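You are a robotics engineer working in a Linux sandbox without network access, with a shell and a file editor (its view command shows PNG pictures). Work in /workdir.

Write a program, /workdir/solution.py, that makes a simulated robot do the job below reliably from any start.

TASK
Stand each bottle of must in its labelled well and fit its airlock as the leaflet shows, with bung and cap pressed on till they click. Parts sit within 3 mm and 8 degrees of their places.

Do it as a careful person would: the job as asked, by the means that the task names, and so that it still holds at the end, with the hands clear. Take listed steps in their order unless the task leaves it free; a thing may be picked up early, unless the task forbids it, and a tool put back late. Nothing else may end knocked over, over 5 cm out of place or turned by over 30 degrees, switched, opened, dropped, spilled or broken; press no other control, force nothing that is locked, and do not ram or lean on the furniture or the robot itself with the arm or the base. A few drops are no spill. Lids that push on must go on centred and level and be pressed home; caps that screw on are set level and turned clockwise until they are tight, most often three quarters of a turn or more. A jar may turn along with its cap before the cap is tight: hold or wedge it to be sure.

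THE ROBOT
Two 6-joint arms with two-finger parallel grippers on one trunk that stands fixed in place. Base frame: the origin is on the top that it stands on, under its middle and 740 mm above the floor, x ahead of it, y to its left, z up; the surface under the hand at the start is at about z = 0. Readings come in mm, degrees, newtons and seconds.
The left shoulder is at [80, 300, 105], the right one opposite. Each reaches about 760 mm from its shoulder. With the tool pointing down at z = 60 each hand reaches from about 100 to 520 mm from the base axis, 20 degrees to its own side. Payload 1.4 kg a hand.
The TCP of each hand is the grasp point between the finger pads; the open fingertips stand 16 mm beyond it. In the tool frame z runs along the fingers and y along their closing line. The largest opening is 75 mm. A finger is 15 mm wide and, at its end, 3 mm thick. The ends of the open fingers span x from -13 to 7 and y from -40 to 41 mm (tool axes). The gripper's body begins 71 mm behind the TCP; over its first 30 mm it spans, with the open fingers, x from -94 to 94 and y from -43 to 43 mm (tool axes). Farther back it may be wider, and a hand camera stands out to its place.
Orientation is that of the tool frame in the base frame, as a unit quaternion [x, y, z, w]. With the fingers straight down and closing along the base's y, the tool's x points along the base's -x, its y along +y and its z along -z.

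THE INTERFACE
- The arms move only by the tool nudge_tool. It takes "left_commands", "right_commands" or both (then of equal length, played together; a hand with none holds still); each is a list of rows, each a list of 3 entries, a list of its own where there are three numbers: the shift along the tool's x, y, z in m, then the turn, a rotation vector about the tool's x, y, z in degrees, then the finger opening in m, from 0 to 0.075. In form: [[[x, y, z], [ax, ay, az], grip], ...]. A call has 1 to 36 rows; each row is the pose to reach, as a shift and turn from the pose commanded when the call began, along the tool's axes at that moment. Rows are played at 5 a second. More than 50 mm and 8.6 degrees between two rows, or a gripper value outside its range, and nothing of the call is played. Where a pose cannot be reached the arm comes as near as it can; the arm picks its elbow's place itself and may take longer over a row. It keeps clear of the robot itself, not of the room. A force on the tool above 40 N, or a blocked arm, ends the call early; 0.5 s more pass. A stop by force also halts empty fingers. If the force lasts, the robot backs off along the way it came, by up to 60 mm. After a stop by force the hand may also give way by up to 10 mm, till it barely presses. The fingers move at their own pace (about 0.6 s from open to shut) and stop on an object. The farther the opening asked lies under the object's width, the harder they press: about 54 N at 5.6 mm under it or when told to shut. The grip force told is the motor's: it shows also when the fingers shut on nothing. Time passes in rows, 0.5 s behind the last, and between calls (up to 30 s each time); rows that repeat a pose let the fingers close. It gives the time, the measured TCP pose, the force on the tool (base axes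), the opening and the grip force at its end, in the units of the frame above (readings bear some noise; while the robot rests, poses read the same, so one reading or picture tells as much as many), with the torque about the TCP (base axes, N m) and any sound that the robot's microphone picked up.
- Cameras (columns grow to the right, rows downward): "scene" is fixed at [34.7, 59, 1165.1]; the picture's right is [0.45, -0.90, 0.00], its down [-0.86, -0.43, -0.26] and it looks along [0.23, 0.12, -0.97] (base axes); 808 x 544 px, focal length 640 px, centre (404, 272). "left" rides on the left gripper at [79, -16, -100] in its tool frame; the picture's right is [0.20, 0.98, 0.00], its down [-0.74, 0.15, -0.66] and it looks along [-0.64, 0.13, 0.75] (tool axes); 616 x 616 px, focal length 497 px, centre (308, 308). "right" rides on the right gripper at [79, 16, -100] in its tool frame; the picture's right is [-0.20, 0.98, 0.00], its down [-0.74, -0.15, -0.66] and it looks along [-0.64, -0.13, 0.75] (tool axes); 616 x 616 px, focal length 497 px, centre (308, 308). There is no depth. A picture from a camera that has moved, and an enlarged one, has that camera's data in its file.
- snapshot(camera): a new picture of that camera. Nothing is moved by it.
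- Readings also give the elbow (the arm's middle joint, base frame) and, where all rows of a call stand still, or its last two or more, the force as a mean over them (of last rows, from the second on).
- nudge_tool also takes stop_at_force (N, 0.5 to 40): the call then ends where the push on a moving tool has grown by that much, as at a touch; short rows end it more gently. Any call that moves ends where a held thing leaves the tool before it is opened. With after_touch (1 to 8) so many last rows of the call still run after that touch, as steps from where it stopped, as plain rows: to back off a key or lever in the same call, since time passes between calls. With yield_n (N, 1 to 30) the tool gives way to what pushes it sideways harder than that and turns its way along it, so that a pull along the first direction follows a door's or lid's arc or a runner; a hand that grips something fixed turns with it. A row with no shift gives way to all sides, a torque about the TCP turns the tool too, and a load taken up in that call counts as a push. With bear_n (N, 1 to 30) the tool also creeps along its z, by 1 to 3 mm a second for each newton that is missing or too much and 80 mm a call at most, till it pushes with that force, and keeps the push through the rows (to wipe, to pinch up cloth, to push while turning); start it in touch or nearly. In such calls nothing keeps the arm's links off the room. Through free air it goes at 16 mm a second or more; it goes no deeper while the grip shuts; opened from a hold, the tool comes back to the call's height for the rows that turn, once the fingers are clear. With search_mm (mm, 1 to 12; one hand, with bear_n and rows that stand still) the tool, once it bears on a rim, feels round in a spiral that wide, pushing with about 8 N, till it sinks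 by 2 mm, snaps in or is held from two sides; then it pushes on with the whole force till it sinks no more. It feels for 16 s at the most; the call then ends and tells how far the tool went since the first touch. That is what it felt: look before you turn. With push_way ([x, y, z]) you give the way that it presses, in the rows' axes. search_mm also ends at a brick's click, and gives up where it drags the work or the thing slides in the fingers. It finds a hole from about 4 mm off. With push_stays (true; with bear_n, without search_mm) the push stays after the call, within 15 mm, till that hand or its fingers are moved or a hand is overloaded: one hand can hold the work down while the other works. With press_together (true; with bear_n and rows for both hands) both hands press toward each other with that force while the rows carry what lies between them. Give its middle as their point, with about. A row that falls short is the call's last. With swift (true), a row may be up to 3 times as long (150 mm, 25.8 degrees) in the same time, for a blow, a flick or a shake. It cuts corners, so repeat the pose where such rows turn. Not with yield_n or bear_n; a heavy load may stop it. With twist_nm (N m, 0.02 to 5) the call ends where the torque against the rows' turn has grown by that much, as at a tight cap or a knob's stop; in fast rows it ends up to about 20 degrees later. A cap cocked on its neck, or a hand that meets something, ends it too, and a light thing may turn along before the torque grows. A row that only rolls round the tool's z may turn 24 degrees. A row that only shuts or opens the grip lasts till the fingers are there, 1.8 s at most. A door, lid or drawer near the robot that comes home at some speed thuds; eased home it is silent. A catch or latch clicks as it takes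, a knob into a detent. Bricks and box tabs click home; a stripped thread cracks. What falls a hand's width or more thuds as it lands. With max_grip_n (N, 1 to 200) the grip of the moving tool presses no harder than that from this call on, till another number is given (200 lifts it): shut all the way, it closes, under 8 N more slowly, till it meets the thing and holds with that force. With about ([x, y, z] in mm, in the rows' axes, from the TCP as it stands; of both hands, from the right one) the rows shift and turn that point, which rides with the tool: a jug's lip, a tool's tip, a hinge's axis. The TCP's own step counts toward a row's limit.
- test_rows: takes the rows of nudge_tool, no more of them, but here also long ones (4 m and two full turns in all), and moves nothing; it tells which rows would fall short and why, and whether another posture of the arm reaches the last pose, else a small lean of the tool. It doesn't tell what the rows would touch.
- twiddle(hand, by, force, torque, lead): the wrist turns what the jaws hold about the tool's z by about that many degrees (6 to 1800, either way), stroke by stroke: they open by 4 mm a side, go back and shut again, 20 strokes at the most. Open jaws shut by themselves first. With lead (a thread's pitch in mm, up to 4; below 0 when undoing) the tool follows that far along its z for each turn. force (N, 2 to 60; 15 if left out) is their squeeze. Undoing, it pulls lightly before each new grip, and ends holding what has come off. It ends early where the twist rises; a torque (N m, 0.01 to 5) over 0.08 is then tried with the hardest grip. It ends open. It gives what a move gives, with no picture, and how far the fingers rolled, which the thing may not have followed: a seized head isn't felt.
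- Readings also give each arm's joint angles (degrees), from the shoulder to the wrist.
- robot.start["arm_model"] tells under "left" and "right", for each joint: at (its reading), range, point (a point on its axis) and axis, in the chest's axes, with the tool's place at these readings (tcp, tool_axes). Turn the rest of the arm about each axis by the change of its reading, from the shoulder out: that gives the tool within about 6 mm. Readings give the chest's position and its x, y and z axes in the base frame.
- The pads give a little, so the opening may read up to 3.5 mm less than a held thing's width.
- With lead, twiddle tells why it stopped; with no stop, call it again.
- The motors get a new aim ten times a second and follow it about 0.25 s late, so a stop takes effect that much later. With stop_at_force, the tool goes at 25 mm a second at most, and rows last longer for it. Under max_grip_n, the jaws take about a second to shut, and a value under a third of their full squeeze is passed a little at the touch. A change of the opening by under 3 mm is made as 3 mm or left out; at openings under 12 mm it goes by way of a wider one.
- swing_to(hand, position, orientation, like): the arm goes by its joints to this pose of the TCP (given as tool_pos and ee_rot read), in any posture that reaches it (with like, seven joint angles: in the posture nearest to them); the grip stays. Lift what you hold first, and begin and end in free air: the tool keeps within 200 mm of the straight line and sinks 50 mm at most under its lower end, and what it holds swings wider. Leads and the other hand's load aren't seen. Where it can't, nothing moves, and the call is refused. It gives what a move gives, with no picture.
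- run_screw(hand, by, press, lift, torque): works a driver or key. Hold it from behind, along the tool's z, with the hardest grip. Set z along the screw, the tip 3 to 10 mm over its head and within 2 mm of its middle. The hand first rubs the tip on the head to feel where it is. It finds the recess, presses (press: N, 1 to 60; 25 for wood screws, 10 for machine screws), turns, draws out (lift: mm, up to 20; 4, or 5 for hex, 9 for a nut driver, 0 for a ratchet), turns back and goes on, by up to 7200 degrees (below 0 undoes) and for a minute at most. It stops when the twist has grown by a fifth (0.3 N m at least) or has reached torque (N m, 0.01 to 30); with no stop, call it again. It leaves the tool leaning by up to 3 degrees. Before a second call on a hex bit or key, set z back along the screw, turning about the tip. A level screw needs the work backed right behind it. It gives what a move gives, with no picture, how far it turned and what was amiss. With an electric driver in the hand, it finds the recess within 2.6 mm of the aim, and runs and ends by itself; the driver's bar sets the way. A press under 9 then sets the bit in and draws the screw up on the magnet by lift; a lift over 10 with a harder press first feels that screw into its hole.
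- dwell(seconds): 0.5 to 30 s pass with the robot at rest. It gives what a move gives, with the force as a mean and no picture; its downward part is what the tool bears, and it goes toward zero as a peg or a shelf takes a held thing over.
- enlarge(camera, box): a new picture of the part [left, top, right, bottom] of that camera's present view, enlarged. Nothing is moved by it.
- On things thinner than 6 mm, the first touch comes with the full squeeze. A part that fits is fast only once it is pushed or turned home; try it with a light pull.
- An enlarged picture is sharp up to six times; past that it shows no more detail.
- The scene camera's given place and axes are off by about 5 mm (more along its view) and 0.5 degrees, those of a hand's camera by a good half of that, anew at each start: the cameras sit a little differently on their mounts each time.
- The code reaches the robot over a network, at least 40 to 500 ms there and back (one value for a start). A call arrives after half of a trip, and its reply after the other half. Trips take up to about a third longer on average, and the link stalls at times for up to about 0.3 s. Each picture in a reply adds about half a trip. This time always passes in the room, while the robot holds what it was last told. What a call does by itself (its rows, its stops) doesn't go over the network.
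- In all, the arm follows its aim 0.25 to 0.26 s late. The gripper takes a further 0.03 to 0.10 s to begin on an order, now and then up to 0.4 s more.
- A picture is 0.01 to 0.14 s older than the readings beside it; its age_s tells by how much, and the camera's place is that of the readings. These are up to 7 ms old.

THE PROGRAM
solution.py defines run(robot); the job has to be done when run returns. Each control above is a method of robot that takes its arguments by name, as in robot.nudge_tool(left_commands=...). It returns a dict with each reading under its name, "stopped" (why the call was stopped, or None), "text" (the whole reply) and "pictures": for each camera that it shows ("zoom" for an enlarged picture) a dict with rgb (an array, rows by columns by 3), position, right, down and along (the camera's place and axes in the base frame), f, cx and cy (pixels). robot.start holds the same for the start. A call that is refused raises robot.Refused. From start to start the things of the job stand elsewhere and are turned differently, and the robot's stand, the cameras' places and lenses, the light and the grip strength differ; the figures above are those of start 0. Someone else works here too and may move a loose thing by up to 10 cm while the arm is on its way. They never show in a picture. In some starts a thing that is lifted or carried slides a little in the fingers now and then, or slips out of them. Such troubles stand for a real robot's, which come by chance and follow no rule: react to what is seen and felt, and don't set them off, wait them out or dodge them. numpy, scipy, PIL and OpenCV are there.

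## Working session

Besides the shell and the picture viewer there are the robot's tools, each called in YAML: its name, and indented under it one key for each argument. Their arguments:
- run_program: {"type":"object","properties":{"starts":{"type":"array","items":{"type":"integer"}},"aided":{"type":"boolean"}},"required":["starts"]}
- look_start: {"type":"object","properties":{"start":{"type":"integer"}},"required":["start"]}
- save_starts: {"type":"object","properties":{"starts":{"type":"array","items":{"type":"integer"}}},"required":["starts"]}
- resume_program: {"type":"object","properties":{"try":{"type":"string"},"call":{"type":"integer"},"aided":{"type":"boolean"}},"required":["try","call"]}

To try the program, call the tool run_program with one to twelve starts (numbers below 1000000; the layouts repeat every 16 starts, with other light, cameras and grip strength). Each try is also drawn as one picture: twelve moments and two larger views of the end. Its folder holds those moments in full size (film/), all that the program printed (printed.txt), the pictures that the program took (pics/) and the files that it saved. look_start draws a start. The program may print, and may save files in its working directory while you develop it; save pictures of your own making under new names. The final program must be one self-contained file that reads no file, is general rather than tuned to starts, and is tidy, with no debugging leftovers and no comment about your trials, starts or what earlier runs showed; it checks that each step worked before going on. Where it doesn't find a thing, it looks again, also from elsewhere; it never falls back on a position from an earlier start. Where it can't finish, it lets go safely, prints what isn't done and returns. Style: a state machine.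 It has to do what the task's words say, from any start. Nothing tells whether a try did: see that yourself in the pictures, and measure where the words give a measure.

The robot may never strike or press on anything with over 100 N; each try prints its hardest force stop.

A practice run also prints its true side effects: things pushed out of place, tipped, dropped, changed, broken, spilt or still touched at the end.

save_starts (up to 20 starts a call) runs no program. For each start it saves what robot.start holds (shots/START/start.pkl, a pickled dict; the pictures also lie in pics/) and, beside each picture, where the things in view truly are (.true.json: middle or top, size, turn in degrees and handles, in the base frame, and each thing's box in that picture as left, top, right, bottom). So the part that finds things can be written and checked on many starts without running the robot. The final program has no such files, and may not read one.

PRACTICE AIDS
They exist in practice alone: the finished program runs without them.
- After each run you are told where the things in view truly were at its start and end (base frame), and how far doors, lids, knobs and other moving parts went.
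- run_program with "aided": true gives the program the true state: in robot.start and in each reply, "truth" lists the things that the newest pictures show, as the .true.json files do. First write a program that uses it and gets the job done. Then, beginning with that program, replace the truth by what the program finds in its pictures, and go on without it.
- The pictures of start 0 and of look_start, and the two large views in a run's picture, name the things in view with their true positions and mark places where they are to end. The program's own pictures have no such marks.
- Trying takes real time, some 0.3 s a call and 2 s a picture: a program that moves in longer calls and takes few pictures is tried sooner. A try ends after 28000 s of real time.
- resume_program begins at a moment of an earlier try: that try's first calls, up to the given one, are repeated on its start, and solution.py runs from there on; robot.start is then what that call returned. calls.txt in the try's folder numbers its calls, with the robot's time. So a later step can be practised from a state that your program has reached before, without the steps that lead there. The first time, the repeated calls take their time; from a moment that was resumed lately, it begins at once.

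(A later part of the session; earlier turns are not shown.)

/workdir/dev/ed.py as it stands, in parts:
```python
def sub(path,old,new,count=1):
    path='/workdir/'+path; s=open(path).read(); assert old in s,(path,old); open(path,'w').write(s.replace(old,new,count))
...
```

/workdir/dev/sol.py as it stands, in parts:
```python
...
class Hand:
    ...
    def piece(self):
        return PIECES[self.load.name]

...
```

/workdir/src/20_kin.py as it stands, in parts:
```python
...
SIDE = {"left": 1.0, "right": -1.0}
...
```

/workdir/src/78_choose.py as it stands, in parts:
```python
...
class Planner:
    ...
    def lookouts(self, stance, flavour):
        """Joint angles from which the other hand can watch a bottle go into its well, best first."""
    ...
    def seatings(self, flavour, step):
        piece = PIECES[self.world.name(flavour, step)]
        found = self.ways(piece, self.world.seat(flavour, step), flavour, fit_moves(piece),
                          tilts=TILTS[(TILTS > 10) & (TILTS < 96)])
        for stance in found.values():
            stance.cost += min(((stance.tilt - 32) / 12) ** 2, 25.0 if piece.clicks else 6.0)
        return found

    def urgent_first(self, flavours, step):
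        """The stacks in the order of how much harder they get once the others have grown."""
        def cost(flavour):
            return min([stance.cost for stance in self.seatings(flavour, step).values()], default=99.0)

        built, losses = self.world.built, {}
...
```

```bash
cd /workdir && cat src/40_shapes.py src/50_vision.py
```

```text
# ---------------------------------------------------------------------------------------------
# What the things look like
# ---------------------------------------------------------------------------------------------

# A colour is a list of boxes in (lightness, redness, yellowness): logarithms of ratios to the
# colour of the table, which cancels the light and the camera's cast.
COLOURS = {
    "red": [((-1.6, 1.0), (0.28, 2.0), (-0.35, 0.45))],
    "scarlet": [((-0.3, 1.0), (0.25, 2.0), (-0.35, -0.01))],
    "orange": [((-0.4, 1.0), (0.28, 0.85), (0.01, 0.35))],
    "blue": [((-1.2, 1.0), (-1.2, -0.38), (-0.9, -0.32))],
    "white": [((0.08, 1.5), (-0.32, -0.075), (-0.3, -0.04))],
    "grey": [((-0.8, 1.5), (-0.32, -0.075), (-0.3, -0.04))],
    "wood": [((0.15, 0.95), (-0.07, 0.08), (0.085, 0.26))],
    "plum": [((-1.5, -0.45), (0.07, 0.6), (-0.5, 0.06))],
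    "grape": [((-1.3, 0.1), (-0.5, -0.09), (0.15, 1.3))],
    "quince": [((-1.2, 0.1), (-0.03, 0.22), (0.28, 1.6))],
    "plum foam": [((-0.45, 0.8), (-0.2, -0.05), (-0.13, 0.035))],
    "grape foam": [((-0.5, 0.8), (-0.4, -0.14), (0.04, 0.4))],
    "quince foam": [((-0.4, 0.8), (-0.135, -0.03), (0.08, 0.4))],
    "table": [((-0.5, 0.35), (-0.06, 0.06), (-0.07, 0.075))],
}
DOTS = {"plum": ((0.15, 2.0), (-2.0, 0.08)), "grape": ((-2.0, -0.07), (0.2, 3.0)), "quince": ((0.07, 0.7), (0.35, 3.0))}
SOFTNESS = np.array([0.2, 0.04, 0.04])


def arc(radius, z, first=-165, last=165, count=12):
    """Points on a level circle; the angle 0 lies along x."""
    angles = np.radians(np.linspace(first, last, count))
    return np.stack([radius * np.cos(angles), radius * np.sin(angles), np.full(count, float(z))], -1)


def rim(radius, low, high, margin):
    """Points just outside (or inside) the silhouette of an upright cylinder that is seen from -x."""
    r = radius + margin
    return np.vstack([arc(r, high + margin / 2, -90, 90, 9), arc(r, low - margin / 2, 90, 270, 9),
                      arc(r, (low + high) / 2, -90, 90, 2)])


def lattice(xs, ys, zs):
    return np.array(list(itertools.product(xs, ys, zs)), float)


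class Lathe:
    """A turned solid about z. Its profile (radius, z) runs from the axis at the foot to that at the top."""

    def __init__(self, profile):
        self.profile = np.array(profile, float)
        steps = np.diff(self.profile, axis=0)
        self.lengths = norm(steps)
        self.facing = unit(np.stack([steps[:, 1], -steps[:, 0]], -1))
        self.radius, self.top = self.profile.max(0)
        self.pivot = self.top / 2
        section = np.zeros((int(self.top * 10) + 5, int(self.radius * 10) + 5), np.uint8)
        cv2.fillPoly(section, [np.round(self.profile * 10 + [0, 2]).astype(np.int32)], 1)
        self.section = cv2.erode(section, np.ones((3, 3), np.uint8)) > 0

    def blocks(self, points, ways):
        """Whether the rays from these points run into the solid."""
        reach = np.arange(0.5, 2.6 * self.radius, max(0.5, self.radius / 30))
        spots = points[:, None] + ways[:, None] * reach[:, None]
        rows = np.clip(np.round(spots[..., 2] * 10 + 2).astype(int), 0, self.section.shape[0] - 1)
        columns = np.minimum(np.round(norm(spots[..., :2]) * 10).astype(int), self.section.shape[1] - 1)
        return self.section[rows, columns].any(1)

    def outline(self, eye, step):
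        """Points and tangents of the edges that show from eye: limbs, rims and creases."""
        off, side = max(norm(eye[:2]), 1e-6), heading(eye)
        parts = []
        for k, ((r, z), (out, up)) in enumerate(zip(self.profile, self.facing)):
            if k and r > 0.5:
                angles = np.linspace(-180, 180, max(8, int(6.3 * r / step)), endpoint=False)
                both = self.facing[k - 1:k + 1]
                seen = both[:, :1] * (off * np.cos(np.radians(angles)) - r) + both[:, 1:] * (eye[2] - z) > 0
                bend = np.linalg.det(both)
                shown = ((seen[0] ^ seen[1]) & (bend > 0)) | (seen.all(0) & (abs(bend) > 0.45))
                normal = unit(both.sum(0))
                local = np.array([[r, 0, z], [0, 1, 0], [normal[0], 0, normal[1]]])
                parts.append(local @ about(2, angles[shown] + side).swapaxes(1, 2))
            if out > 0.05 and self.lengths[k] > 1.5 and abs(r - up * (eye[2] - z) / out) < off:
                angle = np.degrees(np.arccos((r - up * (eye[2] - z) / out) / off))
                count = max(1, int(self.lengths[k] / step))
                local = np.tile([[r, 0, z], [-up, 0, out], [out, 0, up]], (count, 1, 1))
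                local[:, 0] += local[:, 1] * self.lengths[k] * (np.arange(count)[:, None] + 0.5) / count
                parts += [local @ about(2, side + sign * angle).T for sign in (1, -1)]
        points, tangents, normals = np.concatenate(parts).swapaxes(0, 1)
        free = ~self.blocks(points + 0.1 * normals, unit(eye - points))
        return points[free], tangents[free]

    def hulls(self):
        """Convex clouds of points that together make up the silhouette."""
        return [np.vstack([arc(r0, z0, count=16), arc(r1, z1, count=16)])
                for (r0, z0), (r1, z1) in zip(self.profile, self.profile[1:]) if z1 > z0]


class Clear:
    """Turned solids that show through one another."""

    def __init__(self, *solids):
        self.solids = solids
        self.radius, self.top = solids[0].radius, solids[0].top
        self.pivot = 0.75 * self.top
        self.hulls = solids[0].hulls

    def outline(self, eye, step):
        return [np.vstack(part) for part in zip(*(solid.outline(eye, step) for solid in self.solids))]


class Squeezed:
    """A turned solid that is pressed to a share of its width along y."""

    def __init__(self, solid, share):
        self.solid, self.scale = solid, np.array([1.0, share, 1.0])
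        self.radius, self.top, self.pivot = solid.radius, solid.top, solid.pivot

    def outline(self, eye, step):
        return [part * self.scale for part in self.solid.outline(eye / self.scale, step)]

    def hulls(self):
        return [cloud * self.scale for cloud in self.solid.hulls()]


class Portion:
    """The edges of a turned solid that lie above a height and outside a radius."""

    def __init__(self, solid, above=0.0, outside=0.0):
        self.solid, self.above, self.outside = solid, above, outside
        self.radius, self.top, self.pivot = solid.radius, solid.top, (above + solid.top) / 2
        self.hulls = solid.hulls

    def outline(self, eye, step):
        points, tangents = self.solid.outline(eye, step)
        kept = (points[:, 2] > self.above) & (norm(points[:, :2]) > self.outside)
        return points[kept], tangents[kept]


class Block:
    """A box on the table, long along x, with round wells in its top."""

    def __init__(self, size, wells=(), well_radius=0.0):
        self.size, self.wells, self.well_radius = np.array(size, float), wells, well_radius
        self.radius, self.top = norm(self.size[:2]) / 2, self.size[2]
        self.pivot = self.top

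    def outline(self, eye, step):
        half, middle = self.size / 2, self.top / 2 * UP
        points, tangents = [], []
        for along, first, second in np.eye(3)[[[0, 1, 2], [1, 2, 0], [2, 0, 1]]]:
            for a, b in itertools.product((first, -first), (second, -second)):
                centre = middle + (a + b) * half
                if max(a @ (eye - centre), b @ (eye - centre)) > 0 and (a + b)[2] >= 0:
                    spread = np.arange(step - along @ half, along @ half, 2 * step)
                    points.append(centre + spread[:, None] * along)
                    tangents.append(np.tile(along, (len(spread), 1)))
        for x in self.wells:
            circle = arc(1.0, 0.0, -177, 177, int(6.3 * self.well_radius / step))
            points.append(circle * self.well_radius + [x, 0, self.top])
            tangents.append(np.cross(UP, circle))
        return np.vstack(points), np.vstack(tangents)

    def hulls(self):
        x, y = self.size[:2] / 2
        return [lattice((-x, x), (-y, y), (0, self.top))]


BUNG = Lathe([(0, 0), (11.2, 0), (11.6, 16), (16, 16), (16, 27), (15, 28), (6.5, 28), (5, 26.5), (5, 8), (0, 8)])
CUP = Lathe([(0, 0), (4.6, 0), (4.6, 20.5), (17.2, 20.5), (17.2, 54.9), (16.2, 55.9), (14, 55.9), (14, 24),
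             (4.6, 24), (4.6, 62.8), (3.4, 64), (0, 64)])
BELL = Lathe([(0, 0), (9.5, 0), (9.5, 31.6), (8, 33.1), (0, 33.1)])
CAP = Lathe([(0, 0), (20.6, 0), (20.6, 22.5), (19.1, 24), (0, 24)])
BOTTLE = Clear(Lathe([(0, 0), (28, 0), (30, 3), (30, 86), (28.4, 95), (23.4, 103), (18.4, 113), (15.5, 121),
                      (15.5, 133.5), (16.55, 133.5), (16.55, 142), (13.3, 142), (13.3, 100), (0, 100)]),
               Lathe([(0, 4), (27.4, 4), (27.4, 88.3), (25.55, 92.3), (25.35, 92.3), (24.35, 97.5), (0, 97.5)]))
WELLS, WELL_FLOOR = (-96.0, 0.0, 96.0), 10.0
HOLDER = Block((288, 96, 38), WELLS, 32.5)
RACK = Block((202, 52, 8))
EASEL = Block((420, 193, 265))
FLAVOURS = ("plum", "grape", "quince")


def easel_face(across, up):
    """Points on the leaflet, which leans back; up runs from 0 at its foot to 1 at its top."""
    return np.array([[x, -96.5 + 150 * u, 265 * u] for x in across for u in up])


def label(well, side):
    """Points on the dot and on the paper of a well's label, if it is on the holder's side y = side * 48."""
    dot = lattice(28.5 + np.array([-3, 0, 3]), [48], (15.5, 18.5, 21.5))
    return [points * [side, side, 1] + [well, 0, 0] for points in (dot, lattice(range(-34, 20, 6), [48], (8.5, 28.5)))]


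def bottle_probes(flavour):
    return [(arc(18, 96.5, -110, 110, 10), f"{flavour} foam", 0.5),
            (np.vstack([arc(25, z, 115, 245, 5) for z in (12, 24, 72, 84)]), flavour, 0.5),
            (rim(30, 0, 90, 5), f"{flavour} foam", -0.5), (rim(30, 0, 90, 5), flavour, -0.5)]


@dataclass(frozen=True, eq=False)
class Kind:
    """Probes are (points, colour, weight). Those of a round thing are given as seen from -x."""
    name: str
    shape: object
    count: int
    probes: list
    yaws: tuple = ()
    rest: Pose = field(default_factory=lambda: Pose(np.zeros(3)))


KINDS = {kind.name: kind for kind in [
    Kind("leaflet", EASEL, 1,
         [(easel_face(range(-195, 196, 39), (0.04, 0.25, 0.5, 0.75, 0.96)), "white", 1.0),
          (np.vstack([easel_face(range(-195, 196, 26), (-0.05, 1.05)),
                      easel_face((-224, 224), np.linspace(0, 1, 10))]), "white", -1.0)], tuple(range(-120, -59, 4))),
    Kind("holder", HOLDER, 1,
         [(np.vstack([lattice(range(-135, 136, 30), (-41, 41), [38]), lattice((-137, -48, 48, 137), (-20, 0, 20), [38])]),
           "wood", 1.0),
          (np.vstack([lattice(range(-135, 136, 30), (-56, 56), [38]), lattice((-152, 152), range(-40, 41, 20), [38])]),
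           "wood", -1.0)], tuple(range(0, 180, 4))),
    Kind("rack", RACK, 1,
         [(lattice(range(-95, 96, 19), (-19, 19), [8]), "wood", 1.0),
          (np.vstack([lattice(range(-95, 96, 19), (-35, 35), [8]), lattice((-110, 110), range(-20, 21, 10), [8])]),
           "wood", -1.0)], tuple(range(0, 180, 6))),
    *[Kind(flavour, BOTTLE, 1, bottle_probes(flavour)) for flavour in FLAVOURS],
    Kind("bung", BUNG, 3, [(arc(11, 28), "orange", 0.6), (rim(16, 16, 28, -3), "red", 0.4),
                           (rim(16, 6, 28, 3), "red", -1.0)]),
    Kind("cup", CUP, 3, [(arc(15.4, 55.9, count=16), "white", 0.6), (rim(17.2, 20.5, 55.9, -3), "grey", 0.4),
                         (arc(10, 55.9), "white", -0.3), (rim(17.2, 20.5, 55.9, 3.5), "grey", -1.0)]),
    Kind("bell", BELL, 3, [(rim(9.5, 0, 33, -3), "blue", 1.0), (rim(9.5, 0, 33, 3), "blue", -1.0)]),
    Kind("cap", CAP, 3, [(np.vstack([arc(6, 24, count=4), arc(15, 24)]), "scarlet", 0.6),
                         (rim(20.6, 0, 24, -3), "red", 0.4), (rim(20.6, 0, 24, 3), "red", -1.0)]),
]}
LYING = {kind.name: kind for kind in [
    Kind("cup", CUP, 3,
         [(lattice((-7, 0, 7, 14, 20), (-8, 0, 8), [28]), "white", 0.75),
          (lattice((-29, -25, -21), [0], [17.2]), "grey", 0.25),
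          (np.vstack([lattice((-7, 6, 19), (-24, 24), [17.2]), lattice((-28, 36), (-12, 12), [17.2]),
                      lattice([41], [0], [17.2])]), "grey", -1.6)],
         tuple(range(0, 360, 10)), Pose(np.array([-32.0, 0.0, 17.2]), about(1, 90.0))),
]}
PART_KINDS = [KINDS[name] for name in ("bung", "cup", "bell", "cap")] + list(LYING.values())


# ---------------------------------------------------------------------------------------------
# Finding things in pictures
# ---------------------------------------------------------------------------------------------

def camera_pose(picture):
    u, _, vt = np.linalg.svd(np.array([picture["right"], picture["down"], picture["along"]], float).T)
    return Pose(np.array(picture["position"], float), u @ vt)


def tone(rgb, reference):
    """Lightness, redness and yellowness against a reference colour."""
    logs = np.log((rgb + 10) / (reference + 10)).astype(np.float32)
    return logs @ np.array([[1 / 3, 1, 0], [1 / 3, -1, 1], [1 / 3, 0, -1]], np.float32)


class Lens:
    """A pinhole camera: its pose, focal length, centre and picture size."""

    def __init__(self, eye, focal, centre, size):
        self.eye, self.focal, self.centre, self.size = eye, focal, np.array(centre), np.array(size)

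    def project(self, points):
        local = self.eye.local(points)
        return self.centre + self.focal * local[..., :2] / np.maximum(local[..., 2:], 1e-3)

    def scale(self, point):
        """Pixels for each mm at a point."""
        return self.focal / max(self.eye.local(point)[2], 1.0)

    def inside(self, pixels, margin=2):
        return ((pixels >= margin) & (pixels <= self.size - 1 - margin)).all(-1)


class View(Lens):
    """A picture, with a mask of the parts of it that are hidden by something in front."""

    def __init__(self, picture, eye=None):
        super().__init__(eye or camera_pose(picture), picture["f"], (picture["cx"] - 0.5, picture["cy"] - 0.5),
                         picture["rgb"].shape[1::-1])
        self.rgb = cv2.GaussianBlur(picture["rgb"].astype(np.float32), (0, 0), 0.8)
        self.hidden = np.zeros(self.rgb.shape[:2], np.uint8)
        self.tint = None
        self.doubt = np.array([8, 8, 0.5, 0.3, 0.3, 8])
        self.maps = {}

    def lookup(self, image, pixels):
        spots = np.clip(pixels + 0.5, 0, self.size - 1).astype(int)
        return image[spots[..., 1], spots[..., 0]]

    def shows(self, pixels):
        return self.inside(pixels) & (self.lookup(self.hidden, pixels) == 0)

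    def hide(self, hulls, margin=1.0):
        """Masks the convex hulls of these clouds of points, widened by margin (mm)."""
        for cloud in hulls:
            cloud = cloud[self.eye.local(cloud)[:, 2] > 15]
            if len(cloud) > 2:
                hull = cv2.convexHull(np.clip(self.project(cloud), -9999, 9999).round().astype(np.int32))
                cv2.fillConvexPoly(self.hidden, hull, 1)
                width = int(2 * margin * self.scale(cloud.mean(0)))
                cv2.polylines(self.hidden, [hull], True, 1, min(max(width, 1), 200))

    def hide_balls(self, balls, margin):
        for ball in balls:
            if self.eye.local(ball[:3])[2] > 60:
                cv2.circle(self.hidden, self.project(ball[:3]).astype(int).tolist(),
                           int(1.1 * (ball[3] + margin) * self.scale(ball[:3])), 1, -1)

    def table_colour(self):
        pixels = self.project(lattice(range(100, 600, 10), range(-400, 410, 10), [0]))
        pixels = pixels[self.shows(pixels)]
        return np.median(self.lookup(self.rgb, pixels) if len(pixels) > 50 else self.rgb.reshape(-1, 3), 0)

    def likeness(self, colour):
        """How well each pixel matches a colour, from 0 to 1."""
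        if not self.maps:
            self.maps["tone"] = cv2.split(tone(self.rgb, self.tint))
        if colour not in self.maps:
            depths = [np.min([np.minimum(channel - low, high - channel) / np.float32(soft)
                              for channel, (low, high), soft in zip(self.maps["tone"], box, SOFTNESS)], 0)
                      for box in COLOURS[colour]]
            self.maps[colour] = np.clip(np.max(depths, 0) + 0.5, 0, 1)
        return self.maps[colour]

    def ridges(self, pixels, normals, reach):
        """The contrast of the edges met from -reach to reach pixels along each normal, and where they lie."""
        steps = np.arange(-reach - 2.0, reach + 3.0)
        sideways = normals[:, ::-1] * [-1, 1]
        profile = 0.0
        for side in (-1.5, 1.5, 0.0):
            spots = ((pixels + side * sideways)[:, None] + normals[:, None] * steps[:, None]).astype(np.float32)
            profile = profile + cv2.remap(self.rgb, spots, None, cv2.INTER_LINEAR, borderMode=cv2.BORDER_REPLICATE) / 3
        slope = norm(profile[:, 2:] - profile[:, :-2]) / 2
        before, here, after = slope[:, :-2], slope[:, 1:-1], slope[:, 2:]
        contrast = here / (profile[:, 2:-2].mean(2) + 40) * ((here >= before) & (here > after))
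        bend = np.minimum(before - 2 * here + after, -1e-6)
        return contrast * self.shows(spots[:, 2:-2]), steps[2:-2] + np.clip(0.5 * (before - after) / bend, -0.5, 0.5)

    def edges(self, pixels, normals, reach):
        """Offset along each normal to the best edge within about reach pixels, and its contrast."""
        contrast, offsets = self.ridges(pixels, normals, int(reach) + 2)
        best = (np.sqrt(np.minimum(contrast, 0.2)) * np.exp(-0.5 * (offsets / reach) ** 2)).argmax(1)
        return offsets[np.arange(len(best)), best], contrast[np.arange(len(best)), best]


def agreement(view, probes, origins, yaws):
    """How well the colours fit a thing at each of these places, and what share of it is in sight."""
    turns = about(2, yaws).swapaxes(1, 2)
    score, sight = 0.0, 1.0
    for points, colour, weight in probes:
        pixels = view.project(origins[:, None] + points @ turns)
        shown = view.shows(pixels)
        total = (view.lookup(view.likeness(colour), pixels) * shown).sum(1)
        score = score + weight * (total + (0.0 if weight > 0 else 0.5)) / (shown.sum(1) + 0.5)
        if weight > 0:
            sight = np.minimum(sight, shown.mean(1))
    return score, sight


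def scan(view, kind, origins, least=0.3, most=6):
    """The best places among origins for a thing of this kind, as (score, pose)."""
    points, colour, _ = kind.probes[0]
    if kind.yaws:
        middle = view.project(origins + points.mean(0)[2] * UP)
        width = int(0.4 * kind.shape.radius * view.scale(origins.mean(0))) + 1 if len(origins) else 1
        nearby = cv2.blur(view.likeness(colour) * (view.hidden == 0), (width, width))
        origins = origins[view.inside(middle) & (view.lookup(nearby, middle) > 0.15)]
        origins, yaws = np.repeat(origins, len(kind.yaws), 0), np.tile(kind.yaws, len(origins))
    else:
        yaws = heading((origins - view.eye.pos).T)
    for count in (3, 9):
        rough, _ = agreement(view, [(points[::max(1, len(points) // count)], colour, 1.0)], origins, yaws)
        origins, yaws = origins[rough > 0.25], yaws[rough > 0.25]
    score, sight = agreement(view, kind.probes, origins, yaws)
    score = score * np.clip(2.5 * sight - 0.8, 0, 1)
    found = []
    while len(found) < most and len(score) and score.max() > least:
        best = score.argmax()
        found.append((score[best], Pose(origins[best], about(2, yaws[best]))))
        score[norm(origins - origins[best]) < 1.6 * kind.shape.radius] = 0.0
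    return found


@dataclass
class Fit:
    """A fitted pose; support is the share of its outline in sight that lies on edges."""
    pose: Pose
    support: float
    sight: float


def traced(view, shape, pose, step):
    """The outline of a shape in a view: its points, their pixels and the normals in the picture."""
    points, tangents = shape.outline(pose.local(view.eye.pos), step)
    pixels = view.project(pose.apply(points))
    along = unit(view.project(pose.apply(points + 0.1 * tangents)) - pixels)
    return pose.apply(points), pixels, along[:, ::-1] * [1, -1]


class Trace:
    """The part of a shape's outline that is in sight, and how it moves across its normals (pixels)
    for each mm and degree that the shape moves."""

    def __init__(self, view, shape, pose, spacing):
        self.pose, self.centre = pose, pose.along(shape.pivot)
        self.scale = view.scale(self.centre)
        points, pixels, normals = traced(view, shape, pose, max(spacing / self.scale, shape.radius / 25))
        shown = view.shows(pixels)
        self.sight, self.count = shown.mean(), shown.sum()
        points, self.pixels, self.normals = points[shown], pixels[shown], normals[shown]
        outward = ((self.pixels - view.centre) * self.normals).sum(1, keepdims=True)
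        pull = np.hstack([view.focal * self.normals, -outward]) / view.eye.local(points)[:, 2:] @ view.eye.rot.T
        self.slopes = np.hstack([pull, np.radians(np.cross(points - self.centre, pull))])

    def since(self, start):
        return np.concatenate([self.centre - (start @ self.pose.inverse()).apply(self.centre),
                               turn_vector(self.pose.rot @ start.rot.T)])

    def moved(self, change):
        return self.pose.turned(turn(change[3:]), self.centre).shifted(change[:3])


def fit(view, shape, pose, doubt, reaches=(3.0, 2.0, 1.2, 0.8, 0.5, 0.4), prior=None):
    """Pulls a shape's outline onto the edges. doubt: how far it may lie (mm, degrees) from prior."""
    prior, stiffness = prior or pose, np.diag(1 / np.square(doubt))
    for reach in reaches:
        trace = Trace(view, shape, pose, 2.5)
        if trace.count < 12:
            return Fit(pose, 0.0, trace.sight)
        width = max(reach * trace.scale, 2.0)
        offsets, contrast = view.edges(trace.pixels, trace.normals, width)
        change, noise, slopes = np.zeros(6), width / 4, trace.slopes
        for _ in range(5):
            miss = offsets - slopes @ change
            weights = np.clip(contrast / 0.03, 0, 1) ** 2 / (1 + (miss / noise) ** 2) / (3 * noise) ** 2
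            change = np.linalg.solve(slopes.T * weights @ slopes + stiffness,
                                     slopes.T @ (weights * offsets) - stiffness @ trace.since(prior))
        pose = trace.moved(change)
    met = abs(offsets - slopes @ change) < max(1.0, 0.2 * trace.scale)
    return Fit(pose, np.mean(met & (contrast > 0.015)), trace.sight)


def anneal(view, shape, pose, doubt):
    """The pose within doubt whose outline meets most edges, found by a cooling swarm of guesses."""
    trace = Trace(view, shape, pose, 6.0)
    if trace.count < 12:
        return pose
    random = np.random.default_rng(0)
    doubt, slopes = np.array(doubt, np.float32), trace.slopes.astype(np.float32)
    scatter = np.sqrt(np.square(slopes * doubt).sum(1).mean())
    reach = int(min(3 * scatter + 3, 120))
    contrast, _ = view.ridges(trace.pixels, trace.normals, reach)
    strength = np.clip((contrast - 0.008) / 0.04, 0, 1).astype(np.float32) ** 0.7
    rows = np.arange(trace.count) * strength.shape[1] + reach
    swarm = random.standard_normal((4000, 6), np.float32) * doubt
    for blur in np.geomspace(max(scatter / 4, 1.5), max(0.15 * trace.scale, 0.8), 6):
        near = np.arange(-int(2.5 * blur), int(2.5 * blur) + 1)
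        soft = np.exp(grey_dilation(np.log(strength + 1e-4), structure=-0.5 * (near[None] / blur) ** 2))
        score = soft.ravel()[rows + np.clip(np.rint(swarm @ slopes.T), -reach, reach).astype(int)].mean(1)
        score -= 0.006 * np.square(swarm / doubt).sum(1)
        elite = swarm[np.argsort(-score)[:60]]
        spread = np.linalg.cholesky(np.linalg.inv(slopes.T @ slopes / trace.count * 8 / blur ** 2 + np.diag(4 / doubt ** 2)))
        swarm = np.vstack([elite, np.repeat(elite, 20, 0) + random.standard_normal((1200, 6)) @ spread.T]).astype(np.float32)
    return trace.moved(elite[0].astype(float))


@dataclass(eq=False)
class Thing:
    name: str
    pose: Pose
    quality: float = 1.0

    @property
    def shape(self):
        return KINDS[self.name].shape

    @property
    def middle(self):
        return self.pose.along(self.shape.top / 2)

    @property
    def lying(self):
        return self.pose.axis[2] < 0.7

    def hulls(self):
        return [self.pose.apply(cloud) for cloud in self.shape.hulls()]


def judged(view, kind, place):
    """The thing at a place that a scan found, rated by its colours, its edges and the table round it."""
    pose = place @ kind.rest
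    score, sight = agreement(view, kind.probes, place.pos[None], np.array([heading(place.rot[:, 0])]))
    quality = score[0] * np.clip(2.5 * sight[0] - 0.8, 0, 1)
    if kind.shape is not EASEL and quality > 0.2:
        result = fit(view, kind.shape, pose, view.doubt)
        ground = view.project(pose.along(kind.shape.top / 2) * [1, 1, 0] + arc(kind.shape.radius + 22, 0, count=24))
        table = view.lookup(view.likeness("table"), ground)[view.shows(ground)]
        quality *= min(0.2 + result.support, 1.0) * min(0.3 + 2.5 * table.sum() / (len(table) + 1), 1.0)
        quality *= 0.6 + 0.4 * len(table) / len(ground)
        pose = result.pose
    return Thing(kind.name, pose, quality)


def detect(view, kinds, origins, least=0.3):
    """The things of these kinds in a view, best first. Each hides its pixels from those that follow."""
    options = [(judged(view, kind, place), kind, place) for kind in kinds for _, place in scan(view, kind, origins)]
    hidden, things = view.hidden.copy(), []
    for thing, kind, place in sorted(options, key=lambda option: -option[0].quality):
        if things and thing.quality > least / 2:
            thing = judged(view, kind, place)
        if thing.quality > least:
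            things.append(thing)
            view.hide(thing.hulls(), 1.5)
    view.hidden = hidden
    return things


def likely_shifts(view, shape, pose, spread, count):
    """The shifts across the line of sight, up to spread (mm), that lay most of an outline on edges."""
    scale = view.scale(pose.along(shape.pivot))
    _, pixels, normals = traced(view, shape, pose, max(5 / scale, shape.radius / 20))
    step = spread * scale / 12
    shifts = lattice(np.arange(-12, 13), np.arange(-12, 13), [0])[:, :2] * step
    soft = cv2.GaussianBlur(view.rgb, (0, 0), 0.5 * step)
    spots = pixels + shifts[:, None]
    inner, outer = (view.lookup(soft, spots + way * max(step, 1.5) * normals) for way in (-1, 1))
    shown = view.shows(spots)
    contrast = np.minimum(norm(inner - outer) / ((inner + outer).mean(-1) / 2 + 40), 0.3) ** 0.5
    score = (contrast * shown).sum(1) / (shown.sum(1) + 0.1 * len(pixels) + 1)
    score *= 1 - 0.15 * (norm(shifts) / (spread * scale)) ** 2
    for _ in range(count):
        shift = shifts[score.argmax()]
        score[norm(shifts - shift) < 4 * step] = 0.0
        yield view.eye.rot[:, :2] @ shift / scale


def locate(view, shape, pose, spread, lean=2.0):
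    """Fits a shape that lies within about spread (mm) and lean (degrees) of pose."""
    local = min(spread / 2, 0.12 * shape.radius + 1)
    starts = [pose]
    if spread > 2 * local:
        starts += [pose.shifted(shift) for shift in likely_shifts(view, shape, pose, spread, 4)]
    results = []
    for start in starts:
        for share in (1.0, 0.5):
            start = anneal(view, shape, start, share * np.repeat([local, lean], 3))
        results.append(fit(view, shape, start, np.repeat([spread, lean], 3), (1.0, 0.7, 0.5, 0.4, 0.3), pose))
    return max(results, key=lambda result: result.support * min(result.sight / 0.2, 1.0)
               - 0.03 * (norm(result.pose.along(shape.pivot) - pose.along(shape.pivot)) / spread) ** 2)


def track(view, shape, pose, spread=4.0, lean=1.5):
    """Fits a shape that should lie close to pose, but may have slid."""
    near, far = (locate(view, shape, pose, scale * spread, scale * lean) for scale in (1, 3))
    return far if far.support > near.support + 0.06 else near


def flavour_of(view, pose):
    """The must whose colours fit the bottle at pose best."""
    yaw = np.array([heading(pose.pos - view.eye.pos)])
    foot = pose.along(90) - 90 * UP
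    return max(FLAVOURS, key=lambda flavour: agreement(view, KINDS[flavour].probes[:2], foot[None], yaw)[0])


def read_labels(view, holder):
    """The wells by flavour, as far as the dots on their labels show."""
    eye = holder.local(view.eye.pos) - 18 * UP
    side, wells = np.sign(eye[1]), {}
    for well in WELLS:
        dot, paper = (view.project(holder.apply(points)) for points in label(well, side))
        if abs(eye[1]) - 48 < 0.25 * norm(eye) or not view.shows(dot).all() or view.shows(paper).mean() < 0.4:
            continue
        shade = tone(*(np.median(view.lookup(view.rgb, pixels[view.shows(pixels)]), 0) for pixels in (dot, paper)))
        for flavour, box in DOTS.items():
            if shade[0] < -0.15 and all(low < value < high for value, (low, high) in zip(shade[1:], box)):
                if flavour in wells:
                    return {}
                wells[flavour] = well
    return wells
```

```bash
cd /workdir && cat dev/t16.py dev/off.py dev/ed.py dev/build.py; ls runs; ls start0/pics
```

```text
from off import *
import sv,time
from types import SimpleNamespace as NS
class FakeCam(HandCamera):
    def __init__(s,h):
        st=pickle.load(open('/workdir/shots/0/start.pkl','rb')); p=st['pictures'][h]
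        s.mount=rd(st,h).inverse()@camera_pose(p); s.optics=p['f'],(p['cx']-.5,p['cy']-.5),(616,616)
def world(k):
    W=World()
    for u in sv.LAY[str(k)]:
        n=sv.NM[u['name']]; c=np.array(u['centre']); th=Thing(n,Pose(c-[0,0,u['size'][2]/2],about(2,u['yaw'])))
        if n=='holder': W.holder=th
        else: W.others.append(th)
    W.wells=dict(zip(FLAVOURS,WELLS)); return W
def planner(W): return Planner(W,{h:NS(offset=np.zeros(3),arm=NS(joints=REST),parking=REST,camera=FakeCam(h)) for h in SIDE})
if __name__=='__main__':
  for k in range(16):
    W=world(k); P=planner(W); out=[]; t0=time.time()
    for f in FLAVOURS:
        W.built={g:int(g!=f) for g in FLAVOURS}; S=P.seatings(f,0)
        for h in SIDE:
            b=min([s for s in S.values() if s.hand==h],key=lambda s:s.cost,default=None)
            if b: v=P.lookouts(b,f); out.append('%s%d n%d %s'%(h[0],b.tilt,len(v),'%.2f'%v[0][0] if v else '-'))
        out.append('|')
    print(k,*out,'%.1fs'%(time.time()-t0))
import sys; sys.path.insert(0,'/workdir/dev')
from sol import *
import pickle,json,glob
np.set_printoptions(precision=2,suppress=True,linewidth=170)
def rd(r,h): return Pose(np.array(r[h+'_tool_pos']),Rotation.from_quat(r[h+'_ee_rot']).as_matrix())
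class Log:
    def __init__(s,run):
        s.start,L=pickle.load(open(glob.glob('/workdir/runs/%s*'%run)[0]+'/log.pkl','rb')); s.L={n:(c,k,r) for n,c,k,r in L}
        s.dir=glob.glob('/workdir/runs/%s*'%run)[0]; files=[f for f in sorted(glob.glob(s.dir+'/pics/*.png'),key=lambda f:int(f.split('/')[-1].split('_')[0])) if '/000_' not in f]
        s.files=dict(zip([n for n,c,k,r in L if c in('snapshot','enlarge')],files))
    def pic(s,n):
        p=dict(list(s.L[n][2]['pictures'].values())[0]); p['rgb']=cv2.imdecode(p['rgb'],1) if p['rgb'] is not None else cv2.imread(s.files[n])[...,::-1].copy(); return p
    def readings(s,n):
        while n>0:
            if n in s.L and 'left_tool_pos' in s.L[n][2]: return s.L[n][2]
            n-=1
        return s.start
    def view(s,n,mount_shift=(0,0,0),tint=None):
        h=s.L[n][1]['camera']; p=s.pic(n)
        if h=='scene': v=View(p); v.tint=tint; return v
        r=s.readings(n); tool=rd(r,h); eye=camera_pose(p)
        v=View(p,eye.shifted(tool.rot@np.array(mount_shift,float))); v.tool=tool; v.tint=None if tint is None else np.array(tint)
        v.doubt=np.array([10,10,8,3,3,8]); v.hide([tool.apply(c) for c in Fingers(r[h+'_opening']).hulls()],.7); return v
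def draw(v,items,gain=1.2,flip=True):
    im=np.clip(v.rgb[...,::-1]*gain,0,255).astype(np.uint8)
    for shape,pose in items:
        px=traced(v,shape,pose,max(6/v.scale(pose.pos),.3))[1]
        for p in px[v.shows(px)]: cv2.circle(im,tuple(np.round(p*8).astype(int).tolist()),8,(0,255,0),-1,cv2.LINE_AA,3)
    return im[::-1,::-1].copy() if flip else im
def sheet(ims,cols,size,path='/workdir/v/a.png'):
    ims=[cv2.resize(i,(size,size*i.shape[0]//i.shape[1]),interpolation=cv2.INTER_AREA) for i in ims]
    H=max(i.shape[0] for i in ims); ims=[cv2.copyMakeBorder(i,0,H-i.shape[0],0,0,0) for i in ims]
    ims+=[ims[0]*0]*(-len(ims)%cols); cv2.imwrite(path,np.vstack([np.hstack(ims[i:i+cols]) for i in range(0,len(ims),cols)]))
def sub(path,old,new,count=1):
    path='/workdir/'+path; s=open(path).read(); assert old in s,(path,old); open(path,'w').write(s.replace(old,new,count))
def cut(path,start,end,new):
    path='/workdir/'+path; s=open(path).read(); a=s.index(start); b=s.index(end,a+1) if end else len(s); open(path,'w').write(s[:a]+new+s[b:])
import glob,sys
def build(tail=None,out='/workdir/solution.py'):
    s=''.join(open(f).read() for f in sorted(glob.glob('/workdir/src/*.py')))
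    if tail: s+='\n\n'+''.join(open('/workdir/dev/'+t).read()+'\n' for t in tail)
    open(out,'w').write(s.rstrip()+'\n')
if __name__=='__main__':
    build(None,'/workdir/dev/sol.py'); build(sys.argv[1:] or None)
002_start1
003_start1
004_start12
005_start12
006_start0
006_start3
006_start4
006_start5
007_start0
007_start5
008_start16
008_start19
008_start20
008_start21
008_start23
008_start24
008_start25
008_start30
009_start16
009_start19
010_start17
010_start18
010_start20
010_start21
010_start22
010_start23
010_start24
010_start25
010_start26
010_start27
010_start28
010_start29
011_start30
011_start31
012_start12
013_start12
014_start12
015_start12
016_start12
017_start12
018_start12
019_start12
020_start44
000_left.json
000_left.png
000_right.json
000_right.png
000_scene.json
000_scene.png
```

```bash
cd /workdir/dev && python3 - <<'E'
from ed import *
sub('src/78_choose.py','''            stance.cost += min(((stance.tilt - 32) / 12) ** 2, 25.0 if piece.clicks else 6.0)
        return found
''','''            stance.cost += min(((stance.tilt - 32) / 12) ** 2, 25.0 if piece.clicks else 6.0)
        for side in SIDE if step == 0 else ():
            own = sorted((stance for stance in found.values() if stance.hand == side), key=lambda stance: stance.cost)
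            rating = max([rating for rating, _ in self.lookouts(own[0], flavour)] if own else [], default=0.0)
            for stance in own:
                stance.cost += 50.0 * max(0.55 - rating, 0.0)
        return found
''')
E
cd /workdir && python3 dev/build.py devlog.py trace.py && export OMP_NUM_THREADS=1 OPENBLAS_NUM_THREADS=1 && python3 dev/t16.py
```

```text
0 l35 n118 0.79 r35 n0 - | l35 n149 0.70 r49 n0 - | l35 n186 0.72 r70 n0 - | 1.1s
1 l35 n188 0.74 r42 n0 - | l35 n175 0.74 r35 n17 0.65 | l35 n115 0.72 r35 n97 0.63 | 1.5s
2 l35 n182 0.74 r49 n0 - | l35 n172 0.70 r35 n0 - | l35 n109 0.77 r35 n75 0.66 | 1.4s
3 l35 n42 0.61 r35 n72 0.71 | l35 n0 - r35 n73 0.70 | l35 n0 - r35 n82 0.71 | 1.2s
4 l35 n178 0.71 r35 n41 0.68 | l35 n128 0.64 r35 n96 0.68 | l35 n10 0.70 r35 n144 0.71 | 1.6s
5 l35 n116 0.69 r35 n49 0.65 | l35 n79 0.65 r35 n88 0.69 | l35 n132 0.73 r35 n161 0.69 | 1.7s
6 l35 n226 0.72 r63 n1 0.42 | l35 n192 0.78 r49 n8 0.58 | l35 n107 0.77 r35 n80 0.68 | 1.3s
7 l35 n206 0.79 r49 n0 - | l35 n229 0.78 r49 n33 0.61 | l35 n286 0.73 r63 n142 0.60 | 1.6s
8 l35 n0 - r35 n13 0.52 | l35 n76 0.67 r35 n11 0.58 | l21 n101 0.65 r35 n0 - | 1.1s
9 l35 n102 0.74 r35 n113 0.68 | l35 n181 0.74 r35 n28 0.65 | l35 n199 0.74 r42 n9 0.59 | 1.4s
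10 l35 n214 0.68 r63 n0 - | l35 n181 0.74 r49 n0 - | l35 n101 0.77 r35 n24 0.64 | 1.1s
11 l35 n206 0.75 r35 n33 0.63 | l35 n159 0.68 r35 n94 0.65 | l35 n46 0.64 r35 n121 0.75 | 1.5s
12 l35 n186 0.75 r35 n21 0.58 | l35 n130 0.68 r35 n111 0.68 | l35 n29 0.65 r35 n156 0.75 | 1.5s
13 l35 n181 0.79 r35 n0 - | l35 n164 0.68 r35 n64 0.68 | l35 n94 0.68 r35 n149 0.68 | 1.5s
14 l35 n38 0.66 r35 n72 0.76 | l49 n4 0.53 r35 n137 0.75 | l63 n0 - r35 n204 0.74 | 1.2s
15 l28 n152 0.70 r63 n0 - | l35 n133 0.65 r42 n0 - | l35 n104 0.84 r35 n0 - | 1.0s
```

run_program:
  starts: [44]

```text
start 44: the program ran to its end; ended at 1677 s after 946 calls; force stops 0; side effects: none; picture: runs/021_start44/film.png
truly, at the start (base frame, mm): bottle holder middle [294.0, -24.0, 19.0], turned -86.0 degrees; plum must bottle middle [503.0, -3.0, 71.0], turned -56.0 degrees; airlock cup middle [152.0, -146.0, 32.0], turned -50.0 degrees; airlock bell middle [208.0, -76.0, 17.0], turned 70.0 degrees; grape must bottle middle [356.0, 378.0, 71.0], turned -38.0 degrees; airlock cup middle [401.0, -127.0, 32.0], turned 142.0 degrees; airlock bell middle [86.0, -133.0, 17.0], turned 155.0 degrees; quince must bottle middle [504.0, 122.0, 71.0], turned -76.0 degrees; airlock cup middle [367.0, -494.0, 32.0], turned 54.0 degrees; airlock bell middle [504.0, -91.0, 17.0], turned -157.0 degrees; rubber bung middle [399.0, 192.0, 14.0], turned -83.0 degrees; airlock cap middle [275.0, -342.0, 12.0], turned -100.0 degrees; rubber bung middle [473.0, 375.0, 14.0], turned 66.0 degrees; airlock cap middle [371.0, -253.0, 12.0], turned -117.0 degrees; rubber bung middle [267.0, 270.0, 14.0], turned 118.0 degrees; airlock cap middle [300.0, -253.0, 12.0], turned 105.0 degrees
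truly, at the end (base frame, mm): bottle holder middle [294.0, -24.0, 19.0], turned -86.0 degrees; plum must bottle middle [286.0, 74.0, 81.0], turned -33.0 degrees; grape must bottle middle [293.0, -24.0, 81.0], turned -106.0 degrees; airlock cup middle [285.0, 74.0, 176.0], turned 174.0 degrees; quince must bottle middle [299.0, -121.0, 81.0], turned -118.0 degrees; airlock cap middle [285.0, 74.0, 204.0], turned -3.0 degrees; airlock cap middle [300.0, -122.0, 204.0], turned -84.0 degrees; rubber bung middle [286.0, 74.0, 150.0], turned 67.0 degrees; airlock cap middle [293.0, -25.0, 204.0], turned 163.0 degrees
Not done: the cup of the grape must is not quite home; the cup of the plum must is not quite home
```

View /workdir/runs/021_start44/film.png

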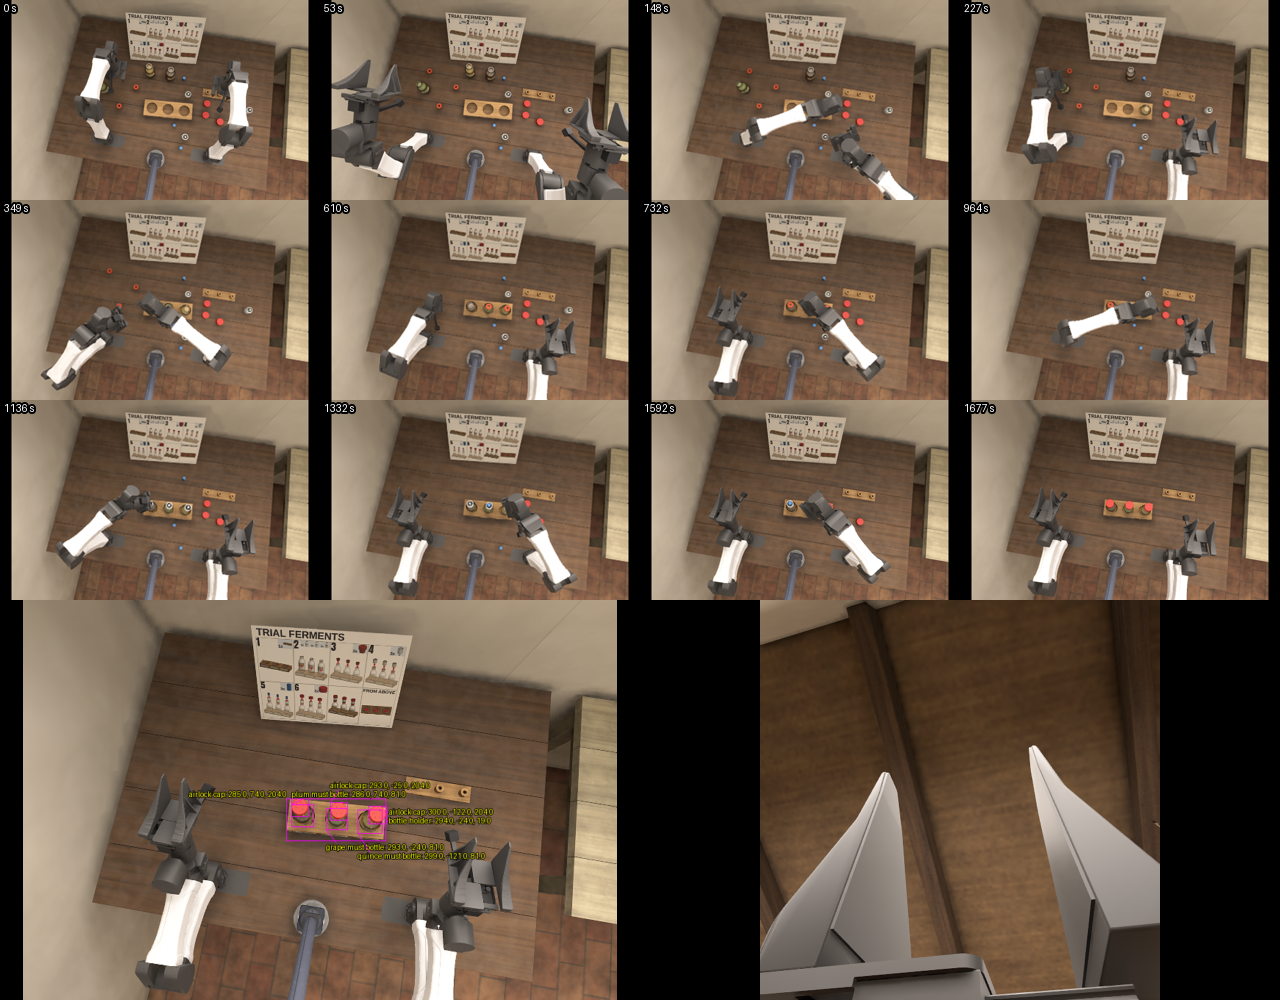

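```bash
cd /workdir && wc runs/021_start44/dev.txt && grep -v -E "    trim|    fit|  offset" runs/021_start44/dev.txt | cut -c1-170 | head -150
```

```text
  895  9367 53713 runs/021_start44/dev.txt
[2] STATE prepare t=0
[7]   map + holder(303,-26)0.97 leaflet(708,72)0.56 plum(514,-4)0.38 quince(514,120)0.47 bung(409,190)0.81 bung(275,269)0.79 cup(411,-130)0.76 cup(159,-149)0.65 cup~(58,-
[7]   wells {}
[10]   calib True [ 1.39  0.33 -0.23] tint [135.84 105.6   80.77]
[14]   calib True [ 0.86 -0.11  4.5 ] tint [112.26  86.56  65.62]
[15] STATE survey t=27
[20]   map + rack(450,-325)0.91 grape(367,378)0.21 bung(483,374)0.87 cup(377,-501)0.80 - cup(58,-218) missing []
[20]   wells {}
[29]   map +  -  missing []
[29]   wells {}
[29] STATE choose t=53
[34]   map +  -  missing []
[34]   wells {}
[34] STATE read_wells t=53
[38]   wells {'plum': 96.0, 'grape': 0.0, 'quince': -96.0}
[39] STATE choose t=86
[44]   map +  -  missing []
[44]   MOVE quince [515. 121.  71.] left tilt 35 cost 0.0+0.1 -> quince [ 310. -122.   10.]
[44] STATE fetch t=86
[46]   flavour [0.01, 0.0, 0.73]
[58]   shut 32.6 58.5 lever [-3.96 -0.    2.97]
[60] STATE carry t=125
[64]   measure [ 1.57  3.22 50.07] opening 32.6
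[64] STATE insert t=143
[69]   measure [-1.27 -0.95 33.18] opening 32.6
[73]   measure [-0.79  1.18 29.27] opening 32.6
[75]   measure [ 0.18 -0.99 29.18] opening 32.6
[77]   measure [-0.74  1.   -0.16] opening 32.6
[77] STATE centre t=163
[83]   measure [-0.66  0.44 -0.47] opening 32.6
[83]   settled [-1.01  1.15  0.  ]
[89]   measure [-0.01 -0.13 -0.51] opening 32.6
[89]   settled [-0.38  0.63  0.  ]
[90] STATE release t=184
[93] STATE verify t=189
[94]   INSPECT quince [-0.42 -0.05 -0.46] ang 0.2 True
[96] STATE choose t=200
[101]   map +  - quince(514,120) missing []
[101]   MOVE grape [365. 379.  71.] left tilt 35 cost 0.0+0.1 -> grape [303. -27.  10.]
[101] STATE fetch t=200
[103]   flavour [0.02, 0.89, 0.0]
[116]   shut 32.6 57.9 lever [-2.7   0.    3.16]
[118] STATE carry t=240
[122]   measure [ 0.75  4.91 49.76] opening 32.6
[122] STATE insert t=258
[125]   measure [ 0.1  -0.62 35.8 ] opening 32.6
[129]   measure [-0.4  -0.66 29.3 ] opening 32.6
[131]   measure [-0.64  0.29  1.72] opening 32.6
[131] STATE centre t=271
[136]   measure [-0.24  0.64  0.27] opening 32.6
[136]   settled [-0.05  0.18  0.  ]
[137] STATE release t=280
[140] STATE verify t=285
[141]   INSPECT grape [0.1  1.03 0.42] ang 0.2 True
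[142] STATE choose t=293
[147]   map +  - grape(365,378) missing []
[147]   MOVE plum [514.  -5.  71.] right tilt 42 cost 0.0+0.7 -> plum [296.  69.  10.]
[147] STATE fetch t=293
[150]   flavour [0.48, 0.0, 0.0]
[158]   shut 32.6 57.5 lever [-3.7 -0.   2.9]
[160] STATE carry t=331
[163]   measure [ 6.82  1.34 32.77] opening 32.6
[163] STATE insert t=345
[168]   measure [ 1.3  2.9 38.6] opening 32.6
[173]   measure [-0.84  1.9  31.85] opening 32.6
[176]   measure [-0.07  0.54 32.06] opening 32.6
[178]   measure [1.01 2.17 3.95] opening 32.6
[178] STATE centre t=368
[183]   measure [ 1.38 -0.47  2.33] opening 32.6
[183]   settled [-1.99 -3.13  0.  ]
[189]   measure [5.03 1.48 2.49] opening 32.6
[189]   settled [ 1.44 -1.34  0.  ]
[194]   measure [5.37 3.08 2.62] opening 32.6
[194]   settled [1.6  0.11 0.  ]
[199]   measure [5.07 3.57 2.48] opening 32.6
[199]   settled [1.49 0.76 0.  ]
[200] STATE release t=402
[203] STATE verify t=407
[204]   INSPECT plum [2.94 1.8  1.86] ang 0.7 True
[205] STATE choose t=415
[210]   map +  - plum(514,-4) missing []
[210]   MOVE bung [483. 375.  14.] left tilt 35 cost 0.0+0.1 -> grape [303. -27. 136.]
[210] STATE fetch t=415
[223]   shut 26.5 21.6 lever [ 0.81 -0.   11.76]
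[225] STATE carry t=456
[227]   measure [-2.6   2.23 34.63] opening 26.5
[227] STATE insert t=463
[230]   measure [-0.13  0.53 23.32] opening 30.9
[234]   measure [ 0.54 -0.19 18.82] opening 30.9
[236]   push 8.0 [-1.4, 1.7, 4.4] 30.9
[237]   measure [-0.48  0.88  1.55] opening 30.9
[237] STATE press t=480
[239]   push 12.0 [-0.8, 0.4, 10.1] 30.9
[240]   push 15.0 [0.3, -0.9, 14.7] 30.9
[241]   push 18.0 [-0.4, -0.3, 16.5] 30.9
[242]   push 21.0 [-0.6, -0.4, 19.7] 30.9
[243]    text: None ['heard: snap']
[243]   push 24.0 [-1.5, 0.7, 19.9] 30.9
[244]   push 12.0 [-0.7, -0.3, 11.3] 30.9
[245]   push 1.0 [-0.5, 1.3, 0.2] 30.9
[245] STATE release t=493
[248] STATE verify t=498
[249]   INSPECT bung [-0.98  1.04  0.78] ang 0.7 True
[249] STATE choose t=498
[254]   map +  - bung(483,374) missing []
[254]   MOVE bung [409. 191.  14.] left tilt 35 cost 0.0+0.1 -> quince [ 310. -122.  136.]
[254] STATE fetch t=498
[268]   shut 26.5 21.5 lever [ 0.64 -0.   11.74]
[270] STATE carry t=534
[272]   measure [-0.24  3.91 36.79] opening 26.5
[272] STATE insert t=542
[275]   measure [-0.53  1.03 23.86] opening 26.5
[279]   measure [-0.23  0.04 18.03] opening 26.5
[281]   push 8.0 [0.5, 1.0, 5.8] 30.6
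[282]   measure [-1.1   1.08  1.54] opening 30.6
[282] STATE press t=558
[284]   push 12.0 [-1.1, 1.4, 9.8] 30.6
[285]   push 15.0 [-0.7, -0.1, 12.8] 30.6
[286]   push 18.0 [-1.2, 2.5, 14.7] 30.6
[287]   push 21.0 [-0.3, 0.2, 18.5] 30.6
[288]    text: None ['heard: snap']
[288]   push 24.0 [-2.0, 1.7, 19.7] 30.6
[289]   push 12.0 [-1.6, 0.9, 10.6] 30.6
[290]   push 1.0 [-1.0, 1.0, -0.3] 30.6
[290] STATE release t=571
[293] STATE verify t=576
[294]   INSPECT bung [-0.71  1.04  0.73] ang 0.7 True
[294] STATE choose t=576
[299]   map +  - bung(409,190) missing []
[299]   MOVE bung [276. 270.  14.] left tilt 28 cost 0.1+0.1 -> plum [296.  69. 136.]
[299] STATE fetch t=576
[313]   shut 26.5 21.9 lever [ 0.27 -0.   11.37]
[315] STATE carry t=614
[317]   measure [-0.38 -1.76 36.18] opening 26.5
[317] STATE insert t=620
[322]   measure [ 0.26 -0.21 23.58] opening 30.9
[326]   measure [-0.08  0.18 19.57] opening 30.9
[328]   push 8.0 [1.3, -0.5, 7.5] 30.9
[329]   measure [-0.75  0.65  1.55] opening 30.9
[329] STATE press t=640
[331]   push 12.0 [1.1, -1.1, 12.0] 30.9
[332]   push 15.0 [0.7, -0.8, 15.7] 30.9
[333]   push 18.0 [-1.3, -0.6, 17.5] 30.6
[334]    text: None ['heard: snap']
[334]   push 21.0 [-1.1, 0.6, 18.7] 30.6
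[335]   push 10.5 [-0.2, -0.2, 10.4] 30.6
[336]   push 1.0 [-0.5, -0.2, 0.2] 30.6
[336] STATE release t=652
[339] STATE verify t=657
[340]   INSPECT bung [-0.98  0.75  0.64] ang 0.9 True
```

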